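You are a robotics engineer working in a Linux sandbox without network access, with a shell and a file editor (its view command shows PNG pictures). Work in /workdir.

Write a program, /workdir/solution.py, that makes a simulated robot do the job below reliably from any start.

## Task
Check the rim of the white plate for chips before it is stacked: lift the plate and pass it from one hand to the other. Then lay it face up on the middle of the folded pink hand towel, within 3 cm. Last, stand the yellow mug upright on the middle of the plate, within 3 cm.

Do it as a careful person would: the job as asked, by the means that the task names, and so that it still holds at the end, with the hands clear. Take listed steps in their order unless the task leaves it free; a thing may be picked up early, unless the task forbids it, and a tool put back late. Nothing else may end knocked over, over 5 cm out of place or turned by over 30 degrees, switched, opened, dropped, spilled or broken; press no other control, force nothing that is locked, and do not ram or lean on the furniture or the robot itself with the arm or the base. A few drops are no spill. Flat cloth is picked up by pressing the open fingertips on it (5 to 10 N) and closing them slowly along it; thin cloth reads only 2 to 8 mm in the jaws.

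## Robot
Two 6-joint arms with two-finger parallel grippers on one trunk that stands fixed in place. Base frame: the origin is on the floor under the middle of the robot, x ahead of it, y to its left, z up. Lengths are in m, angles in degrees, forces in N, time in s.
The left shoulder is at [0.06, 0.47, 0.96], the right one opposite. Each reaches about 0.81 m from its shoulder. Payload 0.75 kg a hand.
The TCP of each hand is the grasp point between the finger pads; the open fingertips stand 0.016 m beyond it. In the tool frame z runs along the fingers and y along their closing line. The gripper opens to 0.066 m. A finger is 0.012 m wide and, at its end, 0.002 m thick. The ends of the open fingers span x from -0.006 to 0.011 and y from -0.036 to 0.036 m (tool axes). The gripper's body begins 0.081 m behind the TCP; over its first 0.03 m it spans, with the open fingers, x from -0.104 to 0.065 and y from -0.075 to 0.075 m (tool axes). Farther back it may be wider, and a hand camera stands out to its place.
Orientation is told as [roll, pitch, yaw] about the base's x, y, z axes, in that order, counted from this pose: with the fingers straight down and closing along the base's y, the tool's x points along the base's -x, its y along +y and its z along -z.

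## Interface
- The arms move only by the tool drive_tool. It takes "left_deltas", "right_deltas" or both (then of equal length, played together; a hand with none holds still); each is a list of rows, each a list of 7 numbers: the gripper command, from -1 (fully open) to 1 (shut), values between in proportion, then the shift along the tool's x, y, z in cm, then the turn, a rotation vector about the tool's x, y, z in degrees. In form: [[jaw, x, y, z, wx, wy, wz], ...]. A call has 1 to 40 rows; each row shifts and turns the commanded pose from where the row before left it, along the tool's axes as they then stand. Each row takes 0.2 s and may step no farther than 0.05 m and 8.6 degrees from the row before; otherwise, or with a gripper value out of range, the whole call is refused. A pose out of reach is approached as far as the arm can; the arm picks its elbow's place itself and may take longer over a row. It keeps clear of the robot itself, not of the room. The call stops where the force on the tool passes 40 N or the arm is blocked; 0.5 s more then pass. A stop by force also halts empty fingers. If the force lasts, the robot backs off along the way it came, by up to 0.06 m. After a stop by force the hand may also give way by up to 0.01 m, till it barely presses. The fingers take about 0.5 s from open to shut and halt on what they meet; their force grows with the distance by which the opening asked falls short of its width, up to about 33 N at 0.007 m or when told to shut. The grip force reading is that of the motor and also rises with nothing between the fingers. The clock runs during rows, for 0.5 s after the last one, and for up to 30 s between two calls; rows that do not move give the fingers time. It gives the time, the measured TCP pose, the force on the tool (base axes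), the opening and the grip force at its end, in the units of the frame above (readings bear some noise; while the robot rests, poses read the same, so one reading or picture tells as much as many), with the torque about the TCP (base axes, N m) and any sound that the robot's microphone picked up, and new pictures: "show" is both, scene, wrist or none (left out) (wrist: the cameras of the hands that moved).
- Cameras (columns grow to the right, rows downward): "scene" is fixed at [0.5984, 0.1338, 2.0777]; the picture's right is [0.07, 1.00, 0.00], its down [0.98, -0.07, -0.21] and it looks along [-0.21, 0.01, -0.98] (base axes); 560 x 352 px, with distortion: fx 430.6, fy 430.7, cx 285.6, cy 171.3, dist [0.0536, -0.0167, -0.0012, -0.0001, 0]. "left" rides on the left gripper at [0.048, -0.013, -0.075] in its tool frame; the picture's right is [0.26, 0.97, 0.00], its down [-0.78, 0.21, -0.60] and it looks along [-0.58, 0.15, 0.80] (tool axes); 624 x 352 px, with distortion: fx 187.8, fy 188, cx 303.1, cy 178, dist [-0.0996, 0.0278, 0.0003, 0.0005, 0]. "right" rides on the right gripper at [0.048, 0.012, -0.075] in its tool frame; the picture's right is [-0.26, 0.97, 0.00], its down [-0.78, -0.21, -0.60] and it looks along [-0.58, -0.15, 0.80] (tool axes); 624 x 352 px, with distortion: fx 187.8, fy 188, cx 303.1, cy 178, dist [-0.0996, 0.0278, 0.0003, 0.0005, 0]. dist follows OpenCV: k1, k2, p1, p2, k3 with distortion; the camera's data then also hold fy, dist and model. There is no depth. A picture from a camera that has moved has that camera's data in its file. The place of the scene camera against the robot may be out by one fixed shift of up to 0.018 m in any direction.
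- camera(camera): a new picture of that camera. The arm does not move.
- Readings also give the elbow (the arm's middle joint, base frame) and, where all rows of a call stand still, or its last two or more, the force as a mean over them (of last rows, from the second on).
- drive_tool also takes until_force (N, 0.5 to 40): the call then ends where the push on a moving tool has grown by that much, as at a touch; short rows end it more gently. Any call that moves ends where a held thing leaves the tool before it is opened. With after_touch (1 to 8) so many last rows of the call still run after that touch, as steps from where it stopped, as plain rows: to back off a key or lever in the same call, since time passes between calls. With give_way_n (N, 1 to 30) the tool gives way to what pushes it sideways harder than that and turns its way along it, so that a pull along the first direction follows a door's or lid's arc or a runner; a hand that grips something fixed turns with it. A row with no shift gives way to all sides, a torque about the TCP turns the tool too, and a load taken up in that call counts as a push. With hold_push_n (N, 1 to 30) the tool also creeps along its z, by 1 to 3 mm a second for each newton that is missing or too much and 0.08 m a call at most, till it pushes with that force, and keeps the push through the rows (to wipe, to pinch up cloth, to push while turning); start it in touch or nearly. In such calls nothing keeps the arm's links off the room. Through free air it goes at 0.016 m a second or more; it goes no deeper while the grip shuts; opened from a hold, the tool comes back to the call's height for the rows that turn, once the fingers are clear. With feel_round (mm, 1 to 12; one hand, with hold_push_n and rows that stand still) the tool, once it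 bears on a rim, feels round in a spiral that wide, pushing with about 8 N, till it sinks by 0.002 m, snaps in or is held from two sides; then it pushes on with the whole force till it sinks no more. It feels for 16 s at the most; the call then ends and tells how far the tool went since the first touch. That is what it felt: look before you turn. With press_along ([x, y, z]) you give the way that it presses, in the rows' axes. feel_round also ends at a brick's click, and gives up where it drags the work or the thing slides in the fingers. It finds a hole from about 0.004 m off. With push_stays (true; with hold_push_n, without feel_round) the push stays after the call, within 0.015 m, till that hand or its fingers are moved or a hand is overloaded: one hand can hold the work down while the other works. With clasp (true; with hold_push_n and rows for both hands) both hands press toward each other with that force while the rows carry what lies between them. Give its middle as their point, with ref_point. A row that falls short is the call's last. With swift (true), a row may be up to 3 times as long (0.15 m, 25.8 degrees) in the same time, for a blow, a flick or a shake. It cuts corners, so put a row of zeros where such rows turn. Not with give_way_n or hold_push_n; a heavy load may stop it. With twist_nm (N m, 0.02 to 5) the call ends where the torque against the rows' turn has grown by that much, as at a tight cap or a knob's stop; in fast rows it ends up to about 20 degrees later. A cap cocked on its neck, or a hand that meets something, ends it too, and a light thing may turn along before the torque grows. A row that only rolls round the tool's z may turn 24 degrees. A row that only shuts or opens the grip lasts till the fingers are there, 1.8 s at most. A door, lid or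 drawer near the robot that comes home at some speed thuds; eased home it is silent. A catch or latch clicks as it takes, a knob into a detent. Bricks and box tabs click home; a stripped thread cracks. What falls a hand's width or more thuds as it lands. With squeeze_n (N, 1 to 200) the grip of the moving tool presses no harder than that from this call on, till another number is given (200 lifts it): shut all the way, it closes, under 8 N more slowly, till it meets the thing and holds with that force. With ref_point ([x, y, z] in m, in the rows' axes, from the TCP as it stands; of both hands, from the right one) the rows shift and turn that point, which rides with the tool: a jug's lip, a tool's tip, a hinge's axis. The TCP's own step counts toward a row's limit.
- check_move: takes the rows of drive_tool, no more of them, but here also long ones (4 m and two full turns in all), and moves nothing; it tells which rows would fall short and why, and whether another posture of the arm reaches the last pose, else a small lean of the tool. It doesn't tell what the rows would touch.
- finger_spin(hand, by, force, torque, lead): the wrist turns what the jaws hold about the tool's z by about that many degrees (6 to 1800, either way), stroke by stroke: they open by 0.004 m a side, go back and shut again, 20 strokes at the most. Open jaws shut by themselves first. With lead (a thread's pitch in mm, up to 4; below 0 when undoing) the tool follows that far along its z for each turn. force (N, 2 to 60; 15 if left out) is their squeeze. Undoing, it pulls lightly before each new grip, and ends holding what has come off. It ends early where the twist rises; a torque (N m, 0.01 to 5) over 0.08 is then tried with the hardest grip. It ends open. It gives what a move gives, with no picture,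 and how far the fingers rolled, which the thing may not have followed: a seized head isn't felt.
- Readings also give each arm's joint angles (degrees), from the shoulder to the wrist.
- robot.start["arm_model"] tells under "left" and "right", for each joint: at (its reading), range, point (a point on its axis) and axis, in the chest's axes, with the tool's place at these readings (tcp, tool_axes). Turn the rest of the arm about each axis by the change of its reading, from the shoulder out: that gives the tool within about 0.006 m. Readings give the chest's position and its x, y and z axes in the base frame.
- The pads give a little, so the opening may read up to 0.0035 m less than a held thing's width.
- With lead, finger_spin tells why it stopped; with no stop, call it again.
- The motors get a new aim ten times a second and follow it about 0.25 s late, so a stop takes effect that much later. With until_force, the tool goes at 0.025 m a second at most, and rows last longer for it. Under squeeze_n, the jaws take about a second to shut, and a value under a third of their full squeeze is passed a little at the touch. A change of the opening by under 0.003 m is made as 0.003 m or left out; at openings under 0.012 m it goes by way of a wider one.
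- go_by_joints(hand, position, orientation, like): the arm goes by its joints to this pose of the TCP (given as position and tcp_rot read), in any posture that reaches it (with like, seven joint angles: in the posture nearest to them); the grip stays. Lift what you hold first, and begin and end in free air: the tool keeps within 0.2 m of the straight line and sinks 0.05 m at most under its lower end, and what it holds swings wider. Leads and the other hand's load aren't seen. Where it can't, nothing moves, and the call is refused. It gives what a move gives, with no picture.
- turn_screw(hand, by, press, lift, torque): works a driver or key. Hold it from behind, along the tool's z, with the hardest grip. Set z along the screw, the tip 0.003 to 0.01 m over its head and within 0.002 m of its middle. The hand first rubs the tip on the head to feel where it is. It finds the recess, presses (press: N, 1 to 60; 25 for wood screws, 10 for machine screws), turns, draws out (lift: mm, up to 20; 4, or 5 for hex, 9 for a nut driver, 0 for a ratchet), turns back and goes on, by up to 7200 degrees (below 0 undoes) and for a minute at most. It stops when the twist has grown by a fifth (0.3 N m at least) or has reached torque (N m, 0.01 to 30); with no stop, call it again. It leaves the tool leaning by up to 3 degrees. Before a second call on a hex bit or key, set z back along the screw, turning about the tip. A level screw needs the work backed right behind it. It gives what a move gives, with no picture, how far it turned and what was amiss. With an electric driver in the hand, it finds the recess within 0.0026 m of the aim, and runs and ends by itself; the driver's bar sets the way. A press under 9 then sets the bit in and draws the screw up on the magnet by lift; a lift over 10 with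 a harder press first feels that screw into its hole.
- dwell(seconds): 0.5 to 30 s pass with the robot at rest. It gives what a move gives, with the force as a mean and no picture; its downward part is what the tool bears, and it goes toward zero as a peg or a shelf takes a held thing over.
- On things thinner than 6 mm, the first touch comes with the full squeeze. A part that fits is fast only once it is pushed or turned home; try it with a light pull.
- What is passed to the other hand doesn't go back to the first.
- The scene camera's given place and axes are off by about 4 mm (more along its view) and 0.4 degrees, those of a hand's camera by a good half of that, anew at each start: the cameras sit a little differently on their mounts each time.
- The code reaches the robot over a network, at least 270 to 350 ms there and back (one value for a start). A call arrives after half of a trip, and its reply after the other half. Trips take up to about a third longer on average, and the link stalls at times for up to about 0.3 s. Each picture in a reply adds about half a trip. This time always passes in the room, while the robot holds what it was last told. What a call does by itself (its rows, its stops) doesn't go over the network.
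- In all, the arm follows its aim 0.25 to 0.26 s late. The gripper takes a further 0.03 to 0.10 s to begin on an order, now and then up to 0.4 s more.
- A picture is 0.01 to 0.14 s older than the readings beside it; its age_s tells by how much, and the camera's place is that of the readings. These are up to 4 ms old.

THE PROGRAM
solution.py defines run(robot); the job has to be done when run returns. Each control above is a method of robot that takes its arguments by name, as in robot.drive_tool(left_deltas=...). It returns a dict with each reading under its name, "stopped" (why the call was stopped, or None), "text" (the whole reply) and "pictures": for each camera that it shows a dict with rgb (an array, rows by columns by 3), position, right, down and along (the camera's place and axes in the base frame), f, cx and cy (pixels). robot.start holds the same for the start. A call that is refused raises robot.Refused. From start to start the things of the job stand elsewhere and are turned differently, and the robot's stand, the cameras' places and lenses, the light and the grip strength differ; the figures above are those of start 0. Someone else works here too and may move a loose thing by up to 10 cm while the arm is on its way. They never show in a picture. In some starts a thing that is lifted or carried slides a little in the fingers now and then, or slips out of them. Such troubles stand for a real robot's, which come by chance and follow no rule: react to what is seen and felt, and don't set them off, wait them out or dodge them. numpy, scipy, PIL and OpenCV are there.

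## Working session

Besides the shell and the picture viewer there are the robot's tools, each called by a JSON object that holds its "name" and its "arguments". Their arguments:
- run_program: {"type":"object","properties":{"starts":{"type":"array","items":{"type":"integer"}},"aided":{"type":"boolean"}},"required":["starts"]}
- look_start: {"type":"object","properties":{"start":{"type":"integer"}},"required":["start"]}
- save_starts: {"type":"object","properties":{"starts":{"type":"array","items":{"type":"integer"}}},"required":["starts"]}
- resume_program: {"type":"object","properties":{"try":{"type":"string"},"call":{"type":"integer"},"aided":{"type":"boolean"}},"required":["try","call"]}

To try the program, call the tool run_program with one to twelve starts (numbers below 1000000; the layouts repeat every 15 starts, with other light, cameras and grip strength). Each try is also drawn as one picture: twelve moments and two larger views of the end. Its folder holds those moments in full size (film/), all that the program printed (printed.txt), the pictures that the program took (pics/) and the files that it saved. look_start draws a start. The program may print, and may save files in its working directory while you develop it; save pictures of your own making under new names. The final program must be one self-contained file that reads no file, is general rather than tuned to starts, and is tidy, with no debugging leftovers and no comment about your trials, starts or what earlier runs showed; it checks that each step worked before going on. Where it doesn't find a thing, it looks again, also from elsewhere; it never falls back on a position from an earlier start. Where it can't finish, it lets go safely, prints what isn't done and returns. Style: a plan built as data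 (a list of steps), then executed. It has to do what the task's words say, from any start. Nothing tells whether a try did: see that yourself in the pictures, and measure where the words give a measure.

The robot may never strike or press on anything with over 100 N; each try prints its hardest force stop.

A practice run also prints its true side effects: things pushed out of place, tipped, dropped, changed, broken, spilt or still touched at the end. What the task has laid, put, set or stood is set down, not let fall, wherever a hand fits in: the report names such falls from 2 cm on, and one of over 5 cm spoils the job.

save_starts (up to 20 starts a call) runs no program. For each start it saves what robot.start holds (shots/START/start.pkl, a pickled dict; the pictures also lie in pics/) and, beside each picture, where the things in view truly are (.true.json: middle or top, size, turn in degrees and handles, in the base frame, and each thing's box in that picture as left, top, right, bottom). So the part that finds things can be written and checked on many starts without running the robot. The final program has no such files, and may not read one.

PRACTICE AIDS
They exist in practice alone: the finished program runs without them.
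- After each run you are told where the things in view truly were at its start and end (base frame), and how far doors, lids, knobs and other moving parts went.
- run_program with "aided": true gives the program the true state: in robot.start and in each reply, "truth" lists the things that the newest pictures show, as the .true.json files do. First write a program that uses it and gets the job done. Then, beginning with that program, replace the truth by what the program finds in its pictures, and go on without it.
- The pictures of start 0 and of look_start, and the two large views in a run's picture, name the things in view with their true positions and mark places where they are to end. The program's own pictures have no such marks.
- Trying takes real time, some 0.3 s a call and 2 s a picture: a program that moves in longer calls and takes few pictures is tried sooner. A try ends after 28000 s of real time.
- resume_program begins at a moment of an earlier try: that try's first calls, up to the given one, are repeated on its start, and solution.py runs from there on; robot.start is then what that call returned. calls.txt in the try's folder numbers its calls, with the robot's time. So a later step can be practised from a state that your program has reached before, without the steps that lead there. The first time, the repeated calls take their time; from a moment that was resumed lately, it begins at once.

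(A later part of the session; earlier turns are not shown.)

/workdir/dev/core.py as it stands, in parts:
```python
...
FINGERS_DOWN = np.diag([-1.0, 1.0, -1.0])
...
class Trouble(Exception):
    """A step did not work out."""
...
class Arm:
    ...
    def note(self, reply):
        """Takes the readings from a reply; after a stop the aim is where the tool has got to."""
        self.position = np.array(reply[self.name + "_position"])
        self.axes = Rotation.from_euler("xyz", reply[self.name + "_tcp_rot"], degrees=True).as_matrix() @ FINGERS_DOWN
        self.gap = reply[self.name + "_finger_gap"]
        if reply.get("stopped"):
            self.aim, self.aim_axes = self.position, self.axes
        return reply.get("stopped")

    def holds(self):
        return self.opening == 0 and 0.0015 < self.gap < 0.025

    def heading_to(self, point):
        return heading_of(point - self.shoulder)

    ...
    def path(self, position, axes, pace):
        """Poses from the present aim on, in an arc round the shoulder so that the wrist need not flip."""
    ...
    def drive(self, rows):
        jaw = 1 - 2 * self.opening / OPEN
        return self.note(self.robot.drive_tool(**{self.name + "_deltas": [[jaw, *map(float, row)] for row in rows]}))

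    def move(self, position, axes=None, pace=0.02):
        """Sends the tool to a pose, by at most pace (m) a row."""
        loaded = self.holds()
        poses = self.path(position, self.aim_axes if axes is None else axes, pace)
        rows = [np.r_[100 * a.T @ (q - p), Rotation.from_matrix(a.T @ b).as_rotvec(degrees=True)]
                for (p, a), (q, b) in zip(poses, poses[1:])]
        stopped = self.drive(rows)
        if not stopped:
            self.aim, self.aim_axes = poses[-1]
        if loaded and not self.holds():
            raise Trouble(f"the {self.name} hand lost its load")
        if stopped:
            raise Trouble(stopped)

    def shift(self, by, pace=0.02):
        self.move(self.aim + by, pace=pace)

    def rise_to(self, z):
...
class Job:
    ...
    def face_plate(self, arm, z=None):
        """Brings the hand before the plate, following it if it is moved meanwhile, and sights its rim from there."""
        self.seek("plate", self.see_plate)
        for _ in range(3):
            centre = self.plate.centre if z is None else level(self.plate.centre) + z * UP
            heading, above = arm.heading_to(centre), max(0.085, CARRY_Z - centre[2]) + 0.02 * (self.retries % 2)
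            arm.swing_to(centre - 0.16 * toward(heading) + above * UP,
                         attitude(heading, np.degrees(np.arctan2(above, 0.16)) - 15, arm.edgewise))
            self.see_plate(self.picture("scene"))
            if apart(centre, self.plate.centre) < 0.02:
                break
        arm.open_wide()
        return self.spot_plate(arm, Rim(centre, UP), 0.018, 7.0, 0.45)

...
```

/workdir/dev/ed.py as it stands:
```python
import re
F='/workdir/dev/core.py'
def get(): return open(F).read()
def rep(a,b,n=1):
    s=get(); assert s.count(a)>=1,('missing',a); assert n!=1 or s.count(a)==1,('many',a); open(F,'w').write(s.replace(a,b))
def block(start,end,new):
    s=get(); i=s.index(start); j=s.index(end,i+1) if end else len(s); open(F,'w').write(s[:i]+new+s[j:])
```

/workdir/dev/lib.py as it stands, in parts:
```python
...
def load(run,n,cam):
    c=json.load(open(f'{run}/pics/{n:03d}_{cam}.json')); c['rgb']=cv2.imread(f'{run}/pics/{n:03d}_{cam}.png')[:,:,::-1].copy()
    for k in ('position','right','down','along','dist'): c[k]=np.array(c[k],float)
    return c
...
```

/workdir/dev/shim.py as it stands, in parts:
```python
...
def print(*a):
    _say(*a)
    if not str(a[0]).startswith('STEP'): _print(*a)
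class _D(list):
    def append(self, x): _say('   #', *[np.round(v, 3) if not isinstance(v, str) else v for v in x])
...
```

```bash
cd /workdir/dev && python - <<'E'
import pickle,glob,numpy as np
for run in sorted(glob.glob('../runs/01*')+glob.glob('../runs/009*')):
    try: L=pickle.load(open(run+'/log.pkl','rb'))
    except Exception: continue
    for k,name,kw,r in L:
        for l in r['text'].split('\n'):
            if 'out of reach' in l or 'short' in l: print(run,k,l)
print()
for run in sorted(glob.glob('../runs/01[47]*')):
    L=pickle.load(open(run+'/log.pkl','rb')); out=[]
    for i,(k,name,kw,r) in enumerate(L):
        if name=='go_by_joints' and abs(abs(kw['orientation'][0])-75)<15:
            h=kw['hand']
            nxt=[x for x in L[i+1:] if x[1]!='camera'][0]
            if nxt[1]=='drive_tool' and h+'_deltas' in nxt[2]:
                out.append(f"{h[0]} {np.round(r[h+'_joint angles'][4:6]).astype(int)}>{np.round(nxt[3][h+'_joint angles'][4:6]).astype(int)}")
    print(run[-8:],*out)
E
```

```text
../runs/018_start53 23 right hand out of reach, approached as far as the arm can: row 2 (row 2: the arm can't take that pose from this posture; short by 0.005 m and 0.0 degrees)
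../runs/018_start77 25 right hand out of reach, approached as far as the arm can: row 2 (row 2: the arm can't take that pose from this posture; short by 0.014 m and 1.0 degrees)
../runs/018_start77 36 right hand out of reach, approached as far as the arm can: row 7 (row 7: joint 6 at its end (1 is at the shoulder); short by 0.015 m and 1.0 degrees)

start100 l [  0 -12]>[  1 -40] r [ 5 -4]>[ -2 -21]
start101 l [16 -1]>[ -1 -38] r [ 9 -4]>[  2 -26]
start102 l [ 3 -6]>[ -7 -39] r [19 -2]>[  2 -34]
start103 l [  0 -14]>[ -1 -40] r [ 2 -5]>[ 13 -17]
start104 l [ -2 -13]>[  2 -39] r [ 6 -5]>[ 1 -5]
start105 l [  0 -17]>[  1 -38] r [ 1 -4]>[ -1 -17]
start106 l [  0 -10]>[  2 -41] r [ 4 -4]>[  0 -15]
start107 l [18 -1]>[ -1 -35] r [ 4 -5]>[ -8 -25]
start108 l [-2 -6]>[  1 -36] r [ 6 -4]>[  1 -14]
start109 l [ 0 -8]>[  0 -37] r [ 8 -4]>[  7 -21]
start110 l [-1 -8]>[  4 -38] r [ 4 -5]>[ 4 -9]
start111 l [-3 -4]>[  3 -35] r [10 -4]>[ -3 -10]
_start55 l [  0 -13]>[  2 -41] r [ 6 -5]>[ -3 -17]
_start69 l [  1 -10]>[  0 -41] r [ 2 -5]>[ -1 -25]
_start70 l [ 2 -6]>[  1 -41] r [ 5 -4]>[ -5 -15]
_start72 l [ 0 -9]>[ -8 -41] r [16 -2]>[  2 -36]
_start77 l [ 8 -4]>[ -1 -37] r [ 9 -4]>[-10 -15]
_start78 l [-2 -9]>[  2 -36] r [ 5 -5]>[ -5 -21]
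_start82 l [  0 -14]>[  2 -42] r [ 2 -6]>[  7 -24]
_start84 l [ -1 -10]>[  0 -41] r [ 5 -5]>[ -4 -29]
_start94 l [ -2 -10]>[ -1 -38] r [ 9 -5]>[ -1 -25]
_start95 l [ -2 -11]>[  5 -40] r [ 7 -5]>[10 -8]
```

```bash
cd /workdir/dev && awk '/STEP lay/{f=1} f' ../runs/018_start58/trace.txt | grep -v -E "# (mug on plate|handle|plate |glaze|mug|lean)" | cut -c1-135 | head -70
```

```text
   # STEP lay the plate on the towel
33 cam scene P[0.559,-0.114,1.019]y-113.0t2 F[0.459,-0.174,0.888]y89.0t0 M[0.494,-0.518,0.908]y-90.0t0
   # approach 0.0 0 0.001
34 dr r 55.3 [0.3846,-0.2453,1.0415] [77.0,-0.1,-55.2] [14,6,-8] 0.005 28.5 [-19,145,0,-23,90] 
35 cam scene P[0.437,-0.166,1.043]y-112.0t5 F[0.459,-0.174,0.888]y89.0t0 M[0.494,-0.518,0.908]y-90.0t0
   # offset [23.429 -1.06  -0.   ]
   # strayed cm2 0.0
36 dr r 58.6 [0.4049,-0.2447,0.987] [78.0,-0.2,-55.0] [-1,2,6] 0.005 27.4 [-5,147,-5,-40,93] 
37 cam scene P[0.454,-0.16,0.989]y-110.0t5 F[0.459,-0.174,0.888]y89.0t0 M[0.494,-0.518,0.908]y-90.0t0
   # offset [ 6.171 -6.528 -0.   ]
   # strayed cm2 0.0
38 dr r 61.4 [0.4138,-0.2494,0.9573] [78.1,-0.2,-55.0] [1,3,7] 0.005 28.4 [2,148,-8,-48,94] 
39 dr r 62.5 [0.4141,-0.2494,0.9534] [78.0,-0.1,-55.0] [0,0,7] 0.005 27.9 [3,148,-8,-49,94] 
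40 dr r 63.5 [0.415,-0.2494,0.9495] [78.1,0.0,-55.0] [2,3,6] 0.005 28.4 [4,148,-8,-50,94] 
41 dr r 64.5 [0.4149,-0.2497,0.9458] [78.1,0.0,-55.1] [4,1,7] 0.005 28.2 [5,148,-7,-51,93] 
42 dr r 65.6 [0.4146,-0.2495,0.9417] [78.1,0.0,-55.0] [3,0,6] 0.005 27.6 [6,148,-7,-52,93] 
43 dr r 66.6 [0.4145,-0.2499,0.9384] [78.1,0.1,-55.0] [2,2,6] 0.005 27.9 [7,148,-7,-53,93] 
44 dr r 67.7 [0.4144,-0.2498,0.9334] [78.0,0.0,-55.0] [1,1,6] 0.005 27.6 [8,148,-7,-54,93] 
45 dr r 68.7 [0.4145,-0.2499,0.9311] [78.3,-0.2,-55.0] [2,1,6] 0.005 27.9 [9,148,-7,-55,93] 
46 dr r 69.8 [0.4146,-0.2499,0.929] [78.6,-0.4,-54.9] [2,0,8] 0.005 28.3 [10,148,-7,-56,92] 
47 dr r 70.8 [0.4141,-0.2498,0.9261] [78.8,-0.4,-54.9] [0,1,8] 0.005 27.7 [10,148,-7,-58,92] 
48 dr r 71.8 [0.4142,-0.2498,0.9227] [79.0,-0.2,-55.0] [2,1,8] 0.0048 27.5 [11,148,-7,-59,92] 
49 dr r 72.9 [0.4144,-0.2504,0.9195] [79.1,0.2,-55.2] [0,0,8] 0.0048 27.8 [12,148,-7,-60,92] 
50 dr r 74.0 [0.4143,-0.2507,0.919] [78.6,0.3,-55.2] [3,2,-10] 0.0047 27.9 [12,148,-7,-59,93] 
51 dr r 75.6 [0.4144,-0.2502,0.9236] [79.1,-0.1,-55.1] [4,1,-2] 0.0154 0.0 [11,148,-7,-59,92] 
52 dr r 76.6 [0.4137,-0.2506,0.9219] [78.4,0.0,-55.1] [4,2,-11] 0.0152 0.0 [11,148,-7,-58,92] 
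53 dr r 77.7 [0.4133,-0.2508,0.9232] [77.9,0.1,-55.2] [3,2,-12] 0.0155 0.0 [10,148,-7,-57,93] 
54 dr r 79.3 [0.4137,-0.2503,0.9297] [78.6,0.1,-55.0] [-1,2,-4] 0.0304 0.0 [9,148,-7,-56,93] 
55 dr r 82.0 [0.3828,-0.2717,0.9316] [77.6,0.2,-55.1] [9,7,-8] 0.0305 0.1 [4,156,-8,-57,93] 
56 dr r 83.6 [0.3763,-0.2755,0.9663] [78.3,0.2,-55.0] [9,8,-11] 0.0305 0.1 [-7,156,-10,-48,95] 
57 dr r 85.9 [0.3754,-0.2771,1.0562] [77.6,0.3,-55.1] [2,1,-10] 0.0305 0.0 [-26,148,-22,-20,109] 
58 cam scene P[0.461,-0.159,0.923]y-108.0t0 F[0.468,-0.169,0.885]y92.0t0 M[0.494,-0.518,0.908]y-90.0t0
   # offset [ -5.573 -12.408  -0.   ]
   # strayed cm2 0.0
   # STEP fetch the mug
59 cam scene P[0.461,-0.159,0.923]y-108.0t0 F[0.468,-0.169,0.885]y92.0t0 M[0.494,-0.518,0.908]y-90.0t0
60 go r 90.7 [0.4744,-0.5575,1.0539] [0.4,-11.5,-12.4] [-15,3,-7] 0.0305 0.0 [5,86,0,78,0] 
61 dr r 92.2 [0.4753,-0.5584,1.0093] [0.1,-11.6,-12.2] [2,0,7] 0.0406 0.0 [6,94,0,69,0] 
62 cam scene P[0.461,-0.159,0.923]y-108.0t0 F[0.468,-0.169,0.885]y92.0t0 M[0.494,-0.518,0.908]y-90.0t0
63 cam right P[0.461,-0.159,0.923]y-108.0t0 F[0.468,-0.169,0.885]y92.0t0 M[0.494,-0.518,0.908]y-90.0t0
   # spotmug [ 0.495 -0.497  0.964] [ 2.355 -3.319] 0.825
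64 dr r 97.2 [0.493,-0.463,0.9948] [3.4,-8.8,0.3] [-8,-1,-1] 0.0406 0.0 [9,91,4,71,-2] 
65 cam right P[0.461,-0.159,0.923]y-108.0t0 F[0.468,-0.169,0.885]y92.0t0 M[0.494,-0.518,0.908]y-90.0t0
   # spotmug [ 0.494 -0.495  0.958] [ 2.372 -5.075] 0.792
66 dr r 100.1 [0.4909,-0.4565,0.9434] [5.1,-9.3,0.3] [4,0,7] 0.0406 0.1 [11,99,6,61,-4] 
67 dr r 101.7 [0.4913,-0.457,0.9425] [5.0,-9.5,1.2] [2,1,8] 0.0047 27.8 [11,99,6,61,-5] 
68 dr r 103.8 [0.4892,-0.456,0.9779] [5.5,-6.5,0.7] [1,0,-12] 0.0046 27.6 [11,92,6,71,-4] 
69 dr r 106.0 [0.4665,-0.3349,0.9801] [5.4,-6.6,16.8] [6,2,-8] 0.0046 27.8 [10,92,6,71,-3] 
70 cam right P[0.461,-0.159,0.923]y-108.0t0 F[0.468,-0.169,0.885]y92.0t0 M[0.479,-0.386,0.942]y-80.0t3
   # inhand [-3.747  1.7   -5.174] [ 5.185 -5.879] 0.508
   # STEP stand the mug on the plate
71 cam scene P[0.461,-0.159,0.923]y-108.0t0 F[0.468,-0.169,0.885]y92.0t0 M[0.479,-0.386,0.942]y-80.0t3
72 dr r 109.4 [0.469,-0.3326,1.0409] [5.5,-6.4,17.0] [1,0,-12] 0.0046 27.8 [10,82,6,82,-2] 
73 dr r 112.3 [0.399,-0.1533,1.0568] [5.5,-8.5,41.7] [-14,-12,-12] 0.0046 28.0 [15,71,6,85,-2] 
74 cam right P[0.461,-0.159,0.923]y-108.0t0 F[0.468,-0.169,0.885]y92.0t0 M[0.433,-0.191,1.018]y-56.0t3
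   # spot [-7.656 -7.858 -5.362] [ 1.895 -1.308] 0.508
75 dr r 114.9 [0.4274,-0.1267,1.0405] [5.5,-8.3,41.8] [-17,-14,-12] 0.0046 27.7 [24,61,6,87,-1] 
76 dr r 116.5 [0.428,-0.1264,1.0098] [5.5,-8.1,41.7] [7,6,4] 0.0046 28.1 [24,67,6,81,-2] 
77 dr r 117.8 [0.429,-0.1261,1.0039] [5.4,-8.4,41.7] [4,4,4] 0.0046 27.8 [24,68,6,80,-2] 
78 dr r 118.8 [0.4294,-0.1251,1.0016] [5.4,-8.7,41.8] [8,8,8] 0.0046 28.1 [24,68,6,79,-2] 
79 dr r 119.8 [0.43,-0.1246,0.9987] [5.5,-8.9,41.9] [8,9,10] 0.0047 28.3 [24,69,6,78,-2] 
80 dr r 120.9 [0.4296,-0.1245,0.9948] [5.4,-9.0,42.1] [9,9,10] 0.0047 28.0 [24,70,6,78,-2] 
81 dr r 121.9 [0.4295,-0.1244,0.9915] [5.3,-9.1,42.2] [10,10,11] 0.0047 28.6 [24,71,6,77,-3] 
82 dr r 123.0 [0.4301,-0.1242,0.9897] [5.3,-9.4,42.2] [10,10,14] 0.0047 27.9 [24,71,6,76,-3] 
83 dr r 124.0 [0.4298,-0.1244,0.9885] [5.3,-9.8,42.1] [10,10,16] 0.0047 28.4 [23,72,6,75,-3] 
84 dr r 125.9 [0.43,-0.1269,0.9846] [5.2,-9.2,41.8] [4,3,6] 0.0602 0.0 [24,72,6,75,-3] 
85 dr r 128.5 [0.4296,-0.1269,1.063] [5.3,-9.0,41.9] [-16,-14,-10] 0.0602 0.0 [24,56,6,91,-1] 
86 dr r 130.7 [0.4152,-0.179,1.1109] [5.3,-7.7,41.6] [12,11,3] 0.0602 0.1 [17,58,6,98,-4] 
87 go r 132.4 [0.336,-0.468,1.1442] [0.0,-4.0,0.4] [12,1,8] 0.0602 0.1 [-16,91,0,101,0] 
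88 cam scene P[0.459,-0.157,0.918]y-108.0t0 F[0.468,-0.169,0.883]y92.0t0 M[0.465,-0.162,0.959]y-55.0t0
```

```bash
cd /workdir/dev && python - <<'E'
from ed import *
rep('''        """Takes the readings from a reply; after a stop the aim is where the tool has got to."""
''','''        """Takes the readings from a reply; if the move was stopped or fell short, the aim is where the tool is."""
''')
rep('''        if reply.get("stopped"):
            self.aim, self.aim_axes''','''        self.fell_short = "out of reach" in reply.get("text", "")
        if reply.get("stopped") or self.fell_short:
            self.aim, self.aim_axes''')
block('''    def move(self, position, axes=None, pace=0.02):''','''    def shift(self''','''    def move(self, position, axes=None, pace=0.02):
        """Sends the tool to a pose, by at most pace (m) a row; a straight wrist may need a second start."""
        loaded, axes = self.holds(), self.aim_axes if axes is None else axes
        for _ in range(3):
            poses = self.path(position, axes, pace)
            self.aim, self.aim_axes = poses[-1]
            stopped = self.drive(np.r_[100 * a.T @ (q - p), Rotation.from_matrix(a.T @ b).as_rotvec(degrees=True)]
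                                 for (p, a), (q, b) in zip(poses, poses[1:]))
            if loaded and not self.holds():
                raise Trouble(f"the {self.name} hand lost its load")
            if stopped:
                raise Trouble(stopped)
            if not self.fell_short:
                return
        raise Trouble(f"the {self.name} hand falls short of its aim")

''')
rep("+ 0.02 * (self.retries % 2)","- 0.012 * (self.retries % 2)")
E
python - <<'E'
import pickle
d=pickle.load(open('/workdir/shots/3/start.pkl','rb')); print(list(d.keys())); print(repr(d.get('text'))[:200])
E
cat core.py shim.py | sed 's/- 0.012 \* (self.retries % 2)/+ 0.02/' > ../solution.py; grep -n "heading, above" ../solution.py
```

```text
['stopped', 'text', 't', 'left_position', 'left_tcp_rot', 'left_force', 'left_wrist_torque', 'left_finger_gap', 'left_gripper_force', 'left_joint angles', 'left_elbow', 'right_position', 'right_tcp_rot', 'right_force', 'right_wrist_torque', 'right_finger_gap', 'right_gripper_force', 'right_joint angles', 'right_elbow', 'chest position', 'chest axes', 'pictures', 'arm_model']
't: 0.0\nleft_position: [0.2167, 0.6887, 1.1482]\nleft_tcp_rot: [-1.3, 1.0, 0.1]\nleft_force: [-0.1, -0.6, 0.7]\nleft_wrist_torque: [-0.03, -0.02, 0.0]\nleft_finger_gap: 0.066\nleft_gripper_force: 0.1
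724:            heading, above = arm.heading_to(centre), max(0.085, CARRY_Z - centre[2]) + 0.02
```

{"name": "run_program", "arguments": {"starts": [77,53,62,68], "aided": true}}

```text
start 77: the program ran to its end; ended at 247 s after 169 calls; force stops 0; side effects: none; picture: runs/019_start77/film.png
truly, at the start (base frame, m): plate middle [0.46, 0.27, 0.967], turned -90.0 degrees; folded hand towel middle [0.456, -0.045, 0.888], turned 82.0 degrees; mug middle [0.319, -0.337, 0.908], turned -90.0 degrees; mug middle [0.46, 0.251, 0.908], turned -90.0 degrees; stud press lever middle [0.654, -0.67, 1.127], turned to -0.0 degrees (shut 0.0, open 28.0); press stud middle [0.59, -0.522, 0.866], turned -90.0 degrees; rolled socks middle [0.586, -0.32, 0.883]; stud tray middle [0.62, -0.49, 0.866], turned -90.0 degrees
truly, at the end (base frame, m): plate middle [0.446, -0.048, 0.916], turned -128.0 degrees; folded hand towel middle [0.456, -0.045, 0.882], turned 82.0 degrees; mug middle [0.441, -0.054, 0.956], turned -78.0 degrees; mug middle [0.42, 0.531, 0.908], turned -90.0 degrees; mug middle [0.46, 0.251, 0.908], turned -90.0 degrees; stud press lever middle [0.654, -0.67, 1.127], turned to -0.0 degrees (shut 0.0, open 28.0); rolled socks middle [0.586, -0.32, 0.883]; stud tray middle [0.62, -0.49, 0.866], turned -90.0 degrees; left bench drawer middle [0.472, 0.474, 0.721], slid to 0.0 (shut 0.0, open 0.328); stud press ram middle [0.71, -0.67, 0.994], slid to -0.0 (shut 0.0, open 0.046)
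truly, parts that move: stud press lever turns from 0 (shut) to 28 (open) degrees: -0 at the start, -0 to -0 on the way, -0 at the end; left bench drawer slides from 0 (shut) to 328 (open) mm: 0 at the start, 0 to 0 on the way, 0 at the end; battery tester contact arm turns from 0 (shut) to 95 (open) degrees: 95 at the start, 95 to 95 on the way, 95 at the end; battery tester test button slides from 0 (shut) to 2 (open) mm: -0 at the start, -0 to -0 on the way, -0 at the end; middle bench drawer slides from 0 (shut) to 328 (open) mm: 0 at the start, 0 to 0 on the way, 0 at the end; right bench drawer slides from 0 (shut) to 328 (open) mm: 0 at the start, 0 to 0 on the way, 0 at the end; stud press ram slides from 0 (shut) to 46 (open) mm: -0 at the start, -0 to -0 on the way, -0 at the end
pass the plate to the other hand: the right hand falls short of its aim
pass the plate to the other hand: the right hand falls short of its aim
pass the plate to the other hand: the right hand falls short of its aim
pass the plate to the other hand: the right hand falls short of its aim
pass the plate to the other hand: the right hand falls short of its aim
The plate lies 1.0 cm from the towel's middle, the mug stands 1.2 cm from the plate's middle.
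Done.

start 53: the program ran to its end; ended at 241 s after 171 calls; force stops 0; side effects: none; picture: runs/019_start53/film.png
truly, at the start (base frame, m): plate middle [0.51, 0.27, 0.967], turned -90.0 degrees; folded hand towel middle [0.439, -0.129, 0.888], turned 97.0 degrees; mug middle [0.507, -0.383, 0.908], turned -90.0 degrees; mug middle [0.47, 0.531, 0.908], turned -90.0 degrees
truly, at the end (base frame, m): plate middle [0.444, -0.116, 0.924], turned -122.0 degrees; folded hand towel middle [0.44, -0.13, 0.886], turned 97.0 degrees; mug middle [0.507, -0.383, 0.908], turned -90.0 degrees; mug middle [0.51, 0.251, 0.908], turned -90.0 degrees; rechargeable battery middle [0.663, -0.106, 0.871], turned 17.0 degrees; middle bench drawer middle [0.522, -0.033, 0.722], slid to 0.0 (shut 0.0, open 0.328); rechargeable battery middle [0.676, -0.148, 0.871], turned -76.0 degrees; rechargeable battery middle [0.658, -0.19, 0.871], turned -174.0 degrees; rechargeable battery middle [0.702, -0.096, 0.871], turned 62.0 degrees; battery tester test button middle [0.718, 0.01, 0.877], slid to -0.0 (shut 0.0, open 0.002); battery tester contact arm middle [0.748, 0.065, 0.956], turned to 95.0 degrees (shut 0.0, open 95.0); battery tray middle [0.69, -0.15, 0.87], turned -90.0 degrees; rechargeable battery middle [0.704, -0.125, 0.871], turned -106.0 degrees; battery tester middle [0.733, 0.03, 0.902], turned -90.0 degrees; rechargeable battery middle [0.703, -0.16, 0.871], turned 134.0 degrees; rechargeable battery middle [0.692, -0.192, 0.871], turned 135.0 degrees
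truly, parts that move: left bench drawer slides from 0 (shut) to 328 (open) mm: 0 at the start, 0 to 0 on the way, 0 at the end; battery tester contact arm turns from 0 (shut) to 95 (open) degrees: 95 at the start, 95 to 95 on the way, 95 at the end; battery tester test button slides from 0 (shut) to 2 (open) mm: -0 at the start, -0 to -0 on the way, -0 at the end; middle bench drawer slides from 0 (shut) to 328 (open) mm: 0 at the start, 0 to 0 on the way, 0 at the end
pass the plate to the other hand: the right hand falls short of its aim
pass the plate to the other hand: the right hand falls short of its aim
pass the plate to the other hand: the right hand falls short of its aim
pass the plate to the other hand: the right hand falls short of its aim
pass the plate to the other hand: the right hand falls short of its aim
pass the plate to the other hand: the right hand falls short of its aim
pass the plate to the other hand: the right hand falls short of its aim
pass the plate to the other hand: the right hand falls short of its aim
Not done: pass the plate to the other hand; lay the plate on the towel; fetch the mug; stand the mug on the plate

start 62: the program ran to its end; ended at 280 s after 196 calls; force stops 0; side effects: none; picture: runs/019_start62/film.png
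truly, at the start (base frame, m): plate middle [0.46, 0.27, 0.967], turned -90.0 degrees; folded hand towel middle [0.456, -0.045, 0.888], turned 82.0 degrees; mug middle [0.319, -0.337, 0.908], turned -90.0 degrees; mug middle [0.46, 0.251, 0.908], turned -90.0 degrees; rechargeable battery middle [0.613, -0.106, 0.871], turned 17.0 degrees; rechargeable battery middle [0.608, -0.19, 0.871], turned -174.0 degrees
truly, at the end (base frame, m): plate middle [0.456, -0.047, 0.918], turned -124.0 degrees; folded hand towel middle [0.456, -0.045, 0.883], turned 82.0 degrees; mug middle [0.451, -0.056, 0.958], turned -68.0 degrees; mug middle [0.42, 0.531, 0.908], turned -90.0 degrees; mug middle [0.46, 0.251, 0.908], turned -90.0 degrees; stud press lever middle [0.654, -0.67, 1.127], turned to -0.0 degrees (shut 0.0, open 28.0); press stud middle [0.59, -0.458, 0.866], turned -90.0 degrees; rolled socks middle [0.586, -0.32, 0.883]; stud tray middle [0.62, -0.49, 0.866], turned -90.0 degrees; press stud middle [0.64, -0.443, 0.866], turned -90.0 degrees; press stud middle [0.649, -0.462, 0.866], turned -90.0 degrees; stud press ram middle [0.71, -0.67, 0.994], slid to -0.0 (shut 0.0, open 0.046); right bench drawer middle [0.472, -0.539, 0.721], slid to 0.0 (shut 0.0, open 0.328)
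truly, parts that move: left bench drawer slides from 0 (shut) to 328 (open) mm: 0 at the start, 0 to 0 on the way, 0 at the end; battery tester contact arm turns from 0 (shut) to 95 (open) degrees: 95 at the start, 95 to 95 on the way, 95 at the end; battery tester test button slides from 0 (shut) to 2 (open) mm: -0 at the start, -0 to -0 on the way, -0 at the end; middle bench drawer slides from 0 (shut) to 328 (open) mm: 0 at the start, 0 to 0 on the way, 0 at the end; right bench drawer slides from 0 (shut) to 328 (open) mm: 0 at the start, 0 to 0 on the way, 0 at the end; stud press lever turns from 0 (shut) to 28 (open) degrees: -0 at the start, -0 to -0 on the way, -0 at the end; stud press ram slides from 0 (shut) to 46 (open) mm: -0 at the start, -0 to -0 on the way, -0 at the end
pass the plate to the other hand: the right hand falls short of its aim
pass the plate to the other hand: the right hand falls short of its aim
pass the plate to the other hand: the right hand falls short of its aim
pass the plate to the other hand: the right hand falls short of its aim
pass the plate to the other hand: the right hand falls short of its aim
pass the plate to the other hand: the right hand falls short of its aim
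pass the plate to the other hand: the right hand falls short of its aim
The plate lies 0.4 cm from the towel's middle, the mug stands 1.4 cm from the plate's middle.
Done.

start 68: the program ran to its end; ended at 133 s after 95 calls; force stops 0; side effects: none; picture: runs/019_start68/film.png
truly, at the start (base frame, m): plate middle [0.51, 0.27, 0.967], turned -90.0 degrees; folded hand towel middle [0.439, -0.129, 0.888], turned 97.0 degrees; mug middle [0.507, -0.383, 0.908], turned -90.0 degrees; mug middle [0.47, 0.531, 0.908], turned -90.0 degrees
truly, at the end (base frame, m): plate middle [0.435, -0.112, 0.917], turned -120.0 degrees; folded hand towel middle [0.441, -0.128, 0.882], turned 97.0 degrees; mug middle [0.441, -0.125, 0.957], turned -70.0 degrees; mug middle [0.47, 0.531, 0.908], turned -90.0 degrees; mug middle [0.51, 0.251, 0.908], turned -90.0 degrees; stud press lever middle [0.704, -0.67, 1.127], turned to -0.0 degrees (shut 0.0, open 28.0); rolled socks middle [0.636, -0.32, 0.883]; stud tray middle [0.67, -0.49, 0.866], turned -90.0 degrees
truly, parts that move: left bench drawer slides from 0 (shut) to 328 (open) mm: 0 at the start, 0 to 0 on the way, 0 at the end; battery tester contact arm turns from 0 (shut) to 95 (open) degrees: 95 at the start, 95 to 95 on the way, 95 at the end; battery tester test button slides from 0 (shut) to 2 (open) mm: -0 at the start, -0 to -0 on the way, -0 at the end; middle bench drawer slides from 0 (shut) to 328 (open) mm: 0 at the start, 0 to 0 on the way, 0 at the end; right bench drawer slides from 0 (shut) to 328 (open) mm: 0 at the start, 0 to 0 on the way, 0 at the end; stud press lever turns from 0 (shut) to 28 (open) degrees: -0 at the start, -0 to -0 on the way, -0 at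 the end
The plate lies 1.4 cm from the towel's middle, the mug stands 1.6 cm from the plate's middle.
Done.
```

```bash
cd /workdir/dev && awk '/STEP pass/{f++} f>=1&&f<=2' ../runs/019_start53/trace.txt | grep -v -E "# (plate )" | cut -c1-130 | sed 's/ F\[.*//' | head -34; python - <<'E'
import pickle
L=pickle.load(open('/workdir/runs/019_start53/log.pkl','rb'))
n=0
for k,name,kw,r in L:
    for l in r['text'].split('\n'):
        if 'out of reach' in l and n<7: n+=1; print(k,len(kw.get('right_deltas',[])),l[55:])
E
tail -22 ../runs/019_start53/trace.txt | cut -c1-120
```

```text
   # STEP pass the plate to the other hand
17 go r 24.6 [0.3806,-0.1759,1.1365] [75.0,0.2,-47.4] [10,8,3] 0.0659 0.0 [-20,125,25,1,65] 
18 dr l 29.4 [0.4411,0.0103,1.0409] [-77.4,0.1,39.7] [-10,14,-4] 0.0044 29.0 [16,103,0,-17,90] 
19 cam scene P[0.505,-0.051,1.044]y-116.0t7
20 go r 31.7 [0.3867,-0.164,1.14] [71.1,0.3,-46.9] [-7,-8,-6] 0.0659 0.2 [-18,119,2,8,88] 
21 cam scene P[0.505,-0.052,1.044]y-116.0t7
22 cam right P[0.505,-0.052,1.045]y-116.0t7
   # spot [ 0.35  11.498  0.242] [1.705 9.391] 0.85
23 dr r 35.2 [0.401,-0.1455,1.0897] [68.5,-3.8,-45.3] [-2,0,4] 0.0659 0.0 [-11,121,-25,1,111] 
24 dr r 36.2 [0.401,-0.1437,1.0862] [68.2,-4.1,-45.1] [-2,-1,3] 0.0659 0.0 [-10,121,-31,1,116] 
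25 dr r 37.7 [0.4003,-0.1415,1.0851] [68.3,-4.3,-46.1] [-3,-4,0] 0.0659 0.0 [-10,121,-72,3,159] 
pass the plate to the other hand: the right hand falls short of its aim
26 dr l 39.1 [0.4415,0.0083,1.0412] [-77.4,0.2,39.7] [-5,7,-2] 0.0044 29.3 [16,103,0,-17,90] 
27 dr l 40.3 [0.4412,0.0084,1.04] [-77.1,0.2,39.7] [-9,10,-5] 0.0044 29.0 [16,103,0,-16,90] 
28 dr r 41.7 [0.4002,-0.1411,1.0855] [68.5,-4.8,-46.0] [0,-3,0] 0.0659 0.0 [-10,121,-81,3,167] 
29 dr r 43.1 [0.4004,-0.141,1.0852] [68.5,-4.8,-45.9] [-2,-3,0] 0.0659 0.0 [-10,121,-81,3,167] 
30 dr r 45.0 [0.3689,-0.168,1.0919] [67.4,-5.1,-46.0] [11,9,-1] 0.0659 0.1 [-18,127,-43,6,129] 
31 go r 47.9 [0.329,-0.47,1.1466] [-0.2,-4.8,-0.2] [-9,1,-10] 0.0659 0.0 [-18,92,0,101,0] 
   # STEP pass the plate to the other hand
32 go r 50.9 [0.3821,-0.1783,1.1359] [74.8,-0.4,-47.6] [10,9,3] 0.0659 0.0 [-20,125,21,1,68] 
33 dr l 51.9 [0.4418,0.0072,1.0412] [-77.1,0.0,39.6] [-4,4,1] 0.0044 28.9 [17,102,0,-16,90] 
34 cam scene P[0.506,-0.054,1.044]y-116.0t7
35 go r 54.2 [0.3868,-0.1665,1.1402] [71.2,0.1,-47.0] [-7,-8,-5] 0.0659 0.1 [-18,120,3,8,87] 
36 cam scene P[0.506,-0.054,1.043]y-116.0t7
37 cam right P[0.506,-0.054,1.043]y-116.0t7
   # spot [ 0.073 11.624 -1.136] [1.84  8.974] 0.85
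38 dr r 57.2 [0.3964,-0.1531,1.1036] [69.7,-2.6,-46.3] [-2,-2,4] 0.0659 0.0 [-13,121,-18,2,106] 
39 dr r 58.5 [0.3971,-0.1518,1.1014] [69.8,-2.6,-46.2] [-2,-1,2] 0.0659 0.0 [-13,121,-25,2,113] 
40 dr r 59.5 [0.3977,-0.1512,1.0986] [69.5,-3.0,-46.1] [-3,0,4] 0.0659 0.0 [-12,121,-28,2,115] 
pass the plate to the other hand: the right hand falls short of its aim
41 dr l 60.9 [0.4422,0.0069,1.0402] [-77.1,0.0,39.6] [-3,2,-2] 0.0044 29.1 [17,102,0,-16,90] 
42 dr l 61.9 [0.442,0.0067,1.0401] [-77.1,0.0,39.5] [-3,2,-3] 0.0044 28.8 [17,102,0,-16,90] 
43 dr r 63.4 [0.3974,-0.1509,1.0976] [69.4,-3.0,-46.0] [-2,-1,3] 0.0659 0.0 [-12,121,-28,2,115] 
44 dr r 64.8 [0.3973,-0.1508,1.0974] [69.4,-3.0,-46.0] [-3,-2,3] 0.0659 0.0 [-12,122,-28,2,115] 
23 4 an: row 4 (row 4: joint 6 at its end (1 is at the shoulder); short by 0.018 m and 1.0 degrees)
24 1 an: row 1 (row 1: joint 6 at its end (1 is at the shoulder); short by 0.016 m and 2.0 degrees)
25 1 an: row 1 (row 1: joint 6 at its end (1 is at the shoulder); short by 0.012 m and 2.0 degrees)
38 4 an: row 3 (row 3: the arm can't take that pose from this posture; short by 0.016 m and 1.0 degrees)
39 2 an: row 1 (row 1: the arm can't take that pose from this posture; short by 0.015 m and 1.0 degrees)
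40 2 an: row 1 (row 1: the arm can't take that pose from this posture; short by 0.013 m and 1.0 degrees)
53 5 an: row 4 (row 4: joint 6 at its end (1 is at the shoulder); short by 0.009 m and 1.0 degrees)
151 dr l 216.4 [0.3843,-0.0481,0.9598] [-77.8,0.2,32.0] [2,-3,4] 0.0044 29.6 [27,104,0,-29,90] 
152 dr l 217.4 [0.3842,-0.0477,0.9549] [-77.8,0.2,32.0] [3,-2,4] 0.0044 28.8 [28,104,0,-30,90] 
153 dr l 218.4 [0.3843,-0.0478,0.9506] [-77.7,0.3,32.1] [3,-2,3] 0.0044 28.5 [28,104,0,-30,90] 
154 dr l 219.4 [0.3843,-0.0479,0.9473] [-77.8,0.3,32.1] [3,-2,4] 0.0044 29.2 [29,104,0,-31,90] 
155 dr l 220.4 [0.3843,-0.048,0.943] [-77.7,0.3,32.1] [2,-2,5] 0.0044 29.4 [29,104,0,-31,90] 
156 dr l 221.5 [0.3838,-0.0472,0.9391] [-77.7,0.3,32.1] [0,-3,4] 0.0044 29.2 [30,105,0,-32,90] 
157 dr l 222.5 [0.3839,-0.0471,0.9353] [-77.8,0.3,32.1] [3,-3,4] 0.0044 28.4 [30,105,0,-33,90] 
158 dr l 223.5 [0.3838,-0.0472,0.9305] [-77.6,0.3,32.1] [1,-2,4] 0.0044 28.8 [31,105,0,-33,90] 
159 dr l 224.5 [0.384,-0.0476,0.929] [-78.0,0.2,32.0] [-2,0,6] 0.0044 28.8 [31,105,0,-34,90] 
160 dr l 225.5 [0.3838,-0.0477,0.9284] [-78.4,0.0,32.0] [-2,3,6] 0.0041 29.4 [31,105,0,-34,90] 
161 dr l 226.5 [0.3837,-0.0481,0.9267] [-78.7,-0.2,31.8] [-2,1,7] 0.0041 29.0 [32,105,0,-35,90] 
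162 dr l 227.5 [0.3831,-0.0481,0.9255] [-78.6,-0.3,31.7] [3,-4,1] 0.0041 29.2 [32,105,0,-35,90] 
163 dr l 229.1 [0.3844,-0.0473,0.9272] [-78.8,0.0,32.3] [0,0,2] 0.0163 0.1 [32,105,0,-35,90] 
164 dr l 230.1 [0.3842,-0.047,0.9257] [-78.4,0.1,32.3] [2,-3,-2] 0.0163 0.1 [32,105,0,-35,90] 
165 dr l 231.2 [0.3838,-0.0464,0.9229] [-77.4,0.2,32.4] [2,0,-5] 0.0159 0.1 [32,105,1,-34,90] 
166 dr l 232.4 [0.3825,-0.0466,0.9261] [-76.2,0.1,32.3] [0,2,-10] 0.0163 0.2 [31,105,1,-32,90] 
167 dr l 233.4 [0.3828,-0.0479,0.9327] [-76.0,0.1,32.3] [0,2,-11] 0.0163 0.3 [30,104,1,-30,89] 
168 dr l 235.0 [0.382,-0.0498,0.9366] [-76.4,-0.1,31.8] [0,0,-8] 0.0303 0.1 [30,104,0,-30,90] 
169 dr l 237.6 [0.3635,-0.0196,0.9494] [-76.9,0.0,31.8] [10,-14,-7] 0.0303 0.1 [24,113,0,-33,90] 
170 dr l 239.2 [0.3604,-0.0141,0.9829] [-77.5,0.1,31.9] [7,-10,-9] 0.0303 0.1 [18,113,0,-29,90] 
171 dr l 241.0 [0.3599,-0.0132,1.0417] [-76.7,0.2,31.9] [0,1,-11] 0.0303 0.1 [11,110,0,-18,90] 
Not done: pass the plate to the other hand; lay the plate on the towel; fetch the mug; stand the mug on the plate
```

```bash
cd /workdir/dev && python - <<'E'
from ed import *
block('''    def swing_to(self, position, axes):''','''    def path(self''','''    def go_by_joints(self, position, axes):
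        """Goes to a pose with the elbow up and the forearm unrolled."""
        wrist_roll = 90 if abs(axes[2, 1]) > 0.5 else 0
        reply = self.robot.go_by_joints(
            hand=self.name, position=position.tolist(),
            orientation=Rotation.from_matrix(axes @ FINGERS_DOWN).as_euler("xyz", degrees=True).tolist(),
            like=[-self.side * self.heading_to(position), 0, 0, 100, 0, 20, wrist_roll])
        self.aim, self.aim_axes = position, axes
        if stopped := self.note(reply):
            raise Trouble(stopped)

    def swing_to(self, position, axes):
        """A long move through free air."""
        try:
            self.go_by_joints(position, axes)
        except self.robot.Refused:
            self.move(position, axes)

''')
block('''    def move(self, position, axes=None, pace=0.02):''','''    def shift(self''','''    def move(self, position, axes=None, pace=0.02):
        """Sends the tool to a pose, by at most pace (m) a row; by the joints where the wrist has to bend over."""
        loaded = self.holds()
        poses = self.path(position, self.aim_axes if axes is None else axes, pace)
        self.aim, self.aim_axes = poses[-1]
        stopped = self.drive(np.r_[100 * a.T @ (q - p), Rotation.from_matrix(a.T @ b).as_rotvec(degrees=True)]
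                             for (p, a), (q, b) in zip(poses, poses[1:]))
        if self.fell_short and not stopped:
            self.go_by_joints(*poses[-1])
        if loaded and not self.holds():
            raise Trouble(f"the {self.name} hand lost its load")
        if stopped:
            raise Trouble(stopped)

''')
E
cat core.py shim.py | sed 's/- 0.012 \* (self.retries % 2)/+ 0.02/' > ../solution.py; python -c "import ast;ast.parse(open('/workdir/solution.py').read())"
```

```text
(no output)
```

{"name": "run_program", "arguments": {"starts": [77,53,62], "aided": true}}

```text
start 77: the program ran to its end; ended at 138 s after 96 calls; force stops 0; side effects: none; picture: runs/020_start77/film.png
truly, at the start (base frame, m): plate middle [0.46, 0.27, 0.967], turned -90.0 degrees; folded hand towel middle [0.456, -0.045, 0.888], turned 82.0 degrees; mug middle [0.319, -0.337, 0.908], turned -90.0 degrees; mug middle [0.46, 0.251, 0.908], turned -90.0 degrees; stud press lever middle [0.654, -0.67, 1.127], turned to -0.0 degrees (shut 0.0, open 28.0); press stud middle [0.59, -0.522, 0.866], turned -90.0 degrees; rolled socks middle [0.586, -0.32, 0.883]; stud tray middle [0.62, -0.49, 0.866], turned -90.0 degrees
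truly, at the end (base frame, m): plate middle [0.446, -0.048, 0.916], turned -129.0 degrees; folded hand towel middle [0.456, -0.045, 0.882], turned 82.0 degrees; mug middle [0.44, -0.055, 0.956], turned -78.0 degrees; mug middle [0.42, 0.531, 0.908], turned -90.0 degrees; mug middle [0.46, 0.251, 0.908], turned -90.0 degrees; stud press lever middle [0.654, -0.67, 1.127], turned to -0.0 degrees (shut 0.0, open 28.0); rolled socks middle [0.586, -0.32, 0.883]; stud tray middle [0.62, -0.49, 0.866], turned -90.0 degrees; left bench drawer middle [0.472, 0.474, 0.721], slid to 0.0 (shut 0.0, open 0.328); stud press ram middle [0.71, -0.67, 0.994], slid to -0.0 (shut 0.0, open 0.046)
truly, parts that move: stud press lever turns from 0 (shut) to 28 (open) degrees: -0 at the start, -0 to -0 on the way, -0 at the end; left bench drawer slides from 0 (shut) to 328 (open) mm: 0 at the start, 0 to 0 on the way, 0 at the end; battery tester contact arm turns from 0 (shut) to 95 (open) degrees: 95 at the start, 95 to 95 on the way, 95 at the end; battery tester test button slides from 0 (shut) to 2 (open) mm: -0 at the start, -0 to -0 on the way, -0 at the end; middle bench drawer slides from 0 (shut) to 328 (open) mm: 0 at the start, 0 to 0 on the way, 0 at the end; right bench drawer slides from 0 (shut) to 328 (open) mm: 0 at the start, 0 to 0 on the way, 0 at the end; stud press ram slides from 0 (shut) to 46 (open) mm: -0 at the start, -0 to -0 on the way, -0 at the end
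The plate lies 1.1 cm from the towel's middle, the mug stands 1.2 cm from the plate's middle.
Done.

start 53: the program ran to its end; ended at 143 s after 102 calls; force stops 0; side effects: none; picture: runs/020_start53/film.png
truly, at the start (base frame, m): plate middle [0.51, 0.27, 0.967], turned -90.0 degrees; folded hand towel middle [0.439, -0.129, 0.888], turned 97.0 degrees; mug middle [0.507, -0.383, 0.908], turned -90.0 degrees; mug middle [0.47, 0.531, 0.908], turned -90.0 degrees
truly, at the end (base frame, m): plate middle [0.446, -0.12, 0.917], turned -117.0 degrees; folded hand towel middle [0.44, -0.128, 0.882], turned 97.0 degrees; mug middle [0.45, -0.135, 0.957], turned -83.0 degrees; mug middle [0.47, 0.531, 0.908], turned -90.0 degrees; mug middle [0.51, 0.251, 0.908], turned -90.0 degrees; press stud middle [0.64, -0.458, 0.866], turned -90.0 degrees; press stud middle [0.64, -0.522, 0.866], turned -90.0 degrees; press stud middle [0.647, -0.49, 0.866], turned -90.0 degrees; stud press lever middle [0.704, -0.67, 1.127], turned to -0.0 degrees (shut 0.0, open 28.0); rolled socks middle [0.635, -0.32, 0.883]; press stud middle [0.662, -0.514, 0.866], turned -90.0 degrees; stud tray middle [0.67, -0.49, 0.866], turned -90.0 degrees; press stud middle [0.676, -0.479, 0.866], turned -90.0 degrees; press stud middle [0.676, -0.497, 0.866], turned -90.0 degrees; press stud middle [0.677, -0.53, 0.866], turned -90.0 degrees
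truly, parts that move: left bench drawer slides from 0 (shut) to 328 (open) mm: 0 at the start, 0 to 0 on the way, 0 at the end; battery tester contact arm turns from 0 (shut) to 95 (open) degrees: 95 at the start, 95 to 95 on the way, 95 at the end; battery tester test button slides from 0 (shut) to 2 (open) mm: -0 at the start, -0 to -0 on the way, -0 at the end; middle bench drawer slides from 0 (shut) to 328 (open) mm: 0 at the start, 0 to 0 on the way, 0 at the end; curtain rings drawer slides from 0 (shut) to 117 (open) mm: 0 at the start, 0 to 0 on the way, 0 at the end; right bench drawer slides from 0 (shut) to 328 (open) mm: 0 at the start, 0 to 0 on the way, 0 at the end; stud press lever turns from 0 (shut) to 28 (open) degrees: -0 at the start, -0 to -0 on the way, -0 at the end
fetch the mug: the right hand's camera doesn't show the mug's rim
The plate lies 1.2 cm from the towel's middle, the mug stands 1.7 cm from the plate's middle.
Done.

start 62: the program ran to its end; ended at 141 s after 100 calls; force stops 0; side effects: none; picture: runs/020_start62/film.png
truly, at the start (base frame, m): plate middle [0.46, 0.27, 0.967], turned -90.0 degrees; folded hand towel middle [0.456, -0.045, 0.888], turned 82.0 degrees; mug middle [0.319, -0.337, 0.908], turned -90.0 degrees; mug middle [0.46, 0.251, 0.908], turned -90.0 degrees; rechargeable battery middle [0.613, -0.106, 0.871], turned 17.0 degrees; rechargeable battery middle [0.608, -0.19, 0.871], turned -174.0 degrees
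truly, at the end (base frame, m): plate middle [0.453, -0.048, 0.917], turned -129.0 degrees; folded hand towel middle [0.456, -0.045, 0.882], turned 82.0 degrees; mug middle [0.449, -0.057, 0.957], turned -73.0 degrees; mug middle [0.42, 0.531, 0.908], turned -90.0 degrees; mug middle [0.46, 0.251, 0.908], turned -90.0 degrees; stud press lever middle [0.654, -0.67, 1.127], turned to -0.0 degrees (shut 0.0, open 28.0); press stud middle [0.59, -0.458, 0.866], turned -90.0 degrees; rolled socks middle [0.586, -0.32, 0.883]; stud tray middle [0.62, -0.49, 0.866], turned -90.0 degrees; press stud middle [0.64, -0.443, 0.866], turned -90.0 degrees; press stud middle [0.649, -0.462, 0.866], turned -90.0 degrees; stud press ram middle [0.71, -0.67, 0.994], slid to -0.0 (shut 0.0, open 0.046); right bench drawer middle [0.472, -0.539, 0.721], slid to 0.0 (shut 0.0, open 0.328)
truly, parts that move: left bench drawer slides from 0 (shut) to 328 (open) mm: 0 at the start, 0 to 0 on the way, 0 at the end; battery tester contact arm turns from 0 (shut) to 95 (open) degrees: 95 at the start, 95 to 95 on the way, 95 at the end; battery tester test button slides from 0 (shut) to 2 (open) mm: -0 at the start, -0 to -0 on the way, -0 at the end; middle bench drawer slides from 0 (shut) to 328 (open) mm: 0 at the start, 0 to 0 on the way, 0 at the end; right bench drawer slides from 0 (shut) to 328 (open) mm: 0 at the start, 0 to 0 on the way, 0 at the end; stud press lever turns from 0 (shut) to 28 (open) degrees: -0 at the start, -0 to -0 on the way, -0 at the end; stud press ram slides from 0 (shut) to 46 (open) mm: -0 at the start, -0 to -0 on the way, -0 at the end
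The plate lies 0.5 cm from the towel's middle, the mug stands 1.2 cm from the plate's middle.
Done.
```

```bash
cd /workdir/dev && python summ.py '020_*'; for s in 77 53 62; do awk '/STEP pass/{f++} f==1' ../runs/020_start$s/trace.txt | grep -v -E "# (plate )" | cut -c1-120 | sed 's/ F\[.*//' | sed -n 8,15p; echo; done; grep -B9 -m1 "doesn't show" ../runs/020_start53/trace.txt | cut -c1-150
```

```text
020_start53 P [10 2] axis [4 2] box [ -7 -14] tw [1 0] ptilt 9 mtilt 2 MUGMOVED0.10 seen .82 .6 .6 .62 .89 .64 .54 .60 .28 .74 .7 .4 lgap3.7-4.1 rgap3.7-4.8 Fmax 27
020_start62 P [-4 0] axis [ 0 14] box [-9 -3] tw [0 0] ptilt 9 mtilt 2 MUGMOVED0.10 seen .89 .65 .71 .61 .85 .85 .56 .58 .81 .8 .38 lgap3.8-4.0 rgap3.8-4.8 Fmax 28
020_start77 P [-9 5] axis [ 2 16] box [-9 0] tw [0 0] ptilt 9 mtilt 3 seen .77 .61 .69 .69 .77 .85 .53 .60 .88 .75 .45 lgap5.0-5.0 rgap3.8-5.5 Fmax 30
   # spot [  0.515 -16.112  -7.425] [ 7.022 -3.645] 0.775
27 dr r 39.4 [0.3664,-0.139,1.1207] [72.1,1.9,-43.2] [1,0,7] 0.0659 0.1 [-16,122,12,2,80] 
28 go r 41.3 [0.375,-0.1422,1.0504] [74.2,7.8,-44.1] [0,2,6] 0.0659 0.0 [-9,132,-11,-17,108] 
29 cam right P[0.469,-0.026,1.031]y-113.0t2
   # spot [ 31.937 -26.587   3.461] [ 5.471 -3.353] 0.858
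30 dr r 44.4 [0.4361,-0.135,1.031] [74.2,6.7,-44.0] [-9,-6,2] 0.0659 0.1 [2,124,-27,-22,120] 
31 dr r 45.5 [0.4403,-0.1341,1.037] [74.7,6.6,-43.8] [-10,-7,-2] 0.0659 0.0 [2,122,-29,-21,122] 
32 cam right P[0.469,-0.026,1.031]y-113.0t1

   # spot [ 0.304 11.933 -1.508] [-0.666  6.909] 0.892
23 dr r 34.5 [0.3985,-0.155,1.1166] [71.7,-1.4,-46.7] [0,-1,6] 0.0659 0.0 [-14,121,-6,2,95] 
24 go r 36.3 [0.4061,-0.1383,1.0628] [72.2,-5.4,-45.8] [2,-2,6] 0.0659 0.1 [-7,125,12,-11,74] 
25 cam right P[0.511,-0.052,1.044]y-117.0t4
   # spot [1.561 8.031 1.147] [-0.641  6.217] 0.642
26 dr r 39.0 [0.4419,-0.1005,1.0411] [72.1,-5.1,-46.1] [-8,-10,1] 0.0659 0.0 [4,116,12,-13,74] 
27 dr r 40.0 [0.4436,-0.098,1.0456] [72.3,-5.0,-46.2] [-8,-10,-2] 0.0659 0.0 [5,115,13,-12,73] 
28 cam right P[0.512,-0.052,1.044]y-117.0t4

   # spot [  8.047  -5.685 -16.069] [ 6.852 -6.169] 0.85
22 dr r 33.5 [0.3624,-0.1484,1.1221] [72.2,1.9,-43.6] [0,0,6] 0.066 0.0 [-18,124,11,2,81] 
23 go r 35.3 [0.377,-0.1435,1.0379] [76.2,9.2,-44.1] [0,2,7] 0.066 0.1 [-7,134,-10,-24,108] 
24 cam right P[0.473,-0.028,1.028]y-113.0t1
   # spot [ 38.639 -34.737   4.869] [ 4.661 -5.733] 0.85
25 dr r 38.4 [0.4461,-0.1447,1.0226] [76.4,7.6,-44.3] [-11,-5,1] 0.066 0.1 [4,125,-27,-27,119] 
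26 dr r 39.4 [0.4496,-0.1425,1.0277] [76.7,7.6,-44.0] [-11,-8,-1] 0.066 0.0 [4,124,-28,-27,120] 
27 cam right P[0.473,-0.028,1.027]y-113.0t1

   # handle 0.77 270
64 go r 91.0 [0.478,-0.3398,1.0548] [0.1,-11.3,17.1] [-15,-3,-7] 0.0303 0.0 [8,82,0,79,0] 
65 dr r 92.5 [0.4799,-0.3404,1.0104] [-0.2,-11.8,17.2] [1,0,6] 0.0403 0.0 [8,90,0,70,0] 
66 cam scene P[0.447,-0.121,0.922]y-117.0t0 F[0.44,-0.128,0.885]y97.0t0 M[0.442,-0.375,0.908]y-95.0t0
   # mug on plate 0.269
   # mug 0.314 0.6
67 cam right P[0.447,-0.121,0.922]y-117.0t0 F[0.44,-0.128,0.885]y97.0t0 M[0.41,-0.372,0.908]y-94.0t0
   # spotmug [ 0.557 -0.351  0.987] [12.248  1.539] 0.283
   # glaze 0.202
fetch the mug: the right hand's camera doesn't show the mug's rim
```

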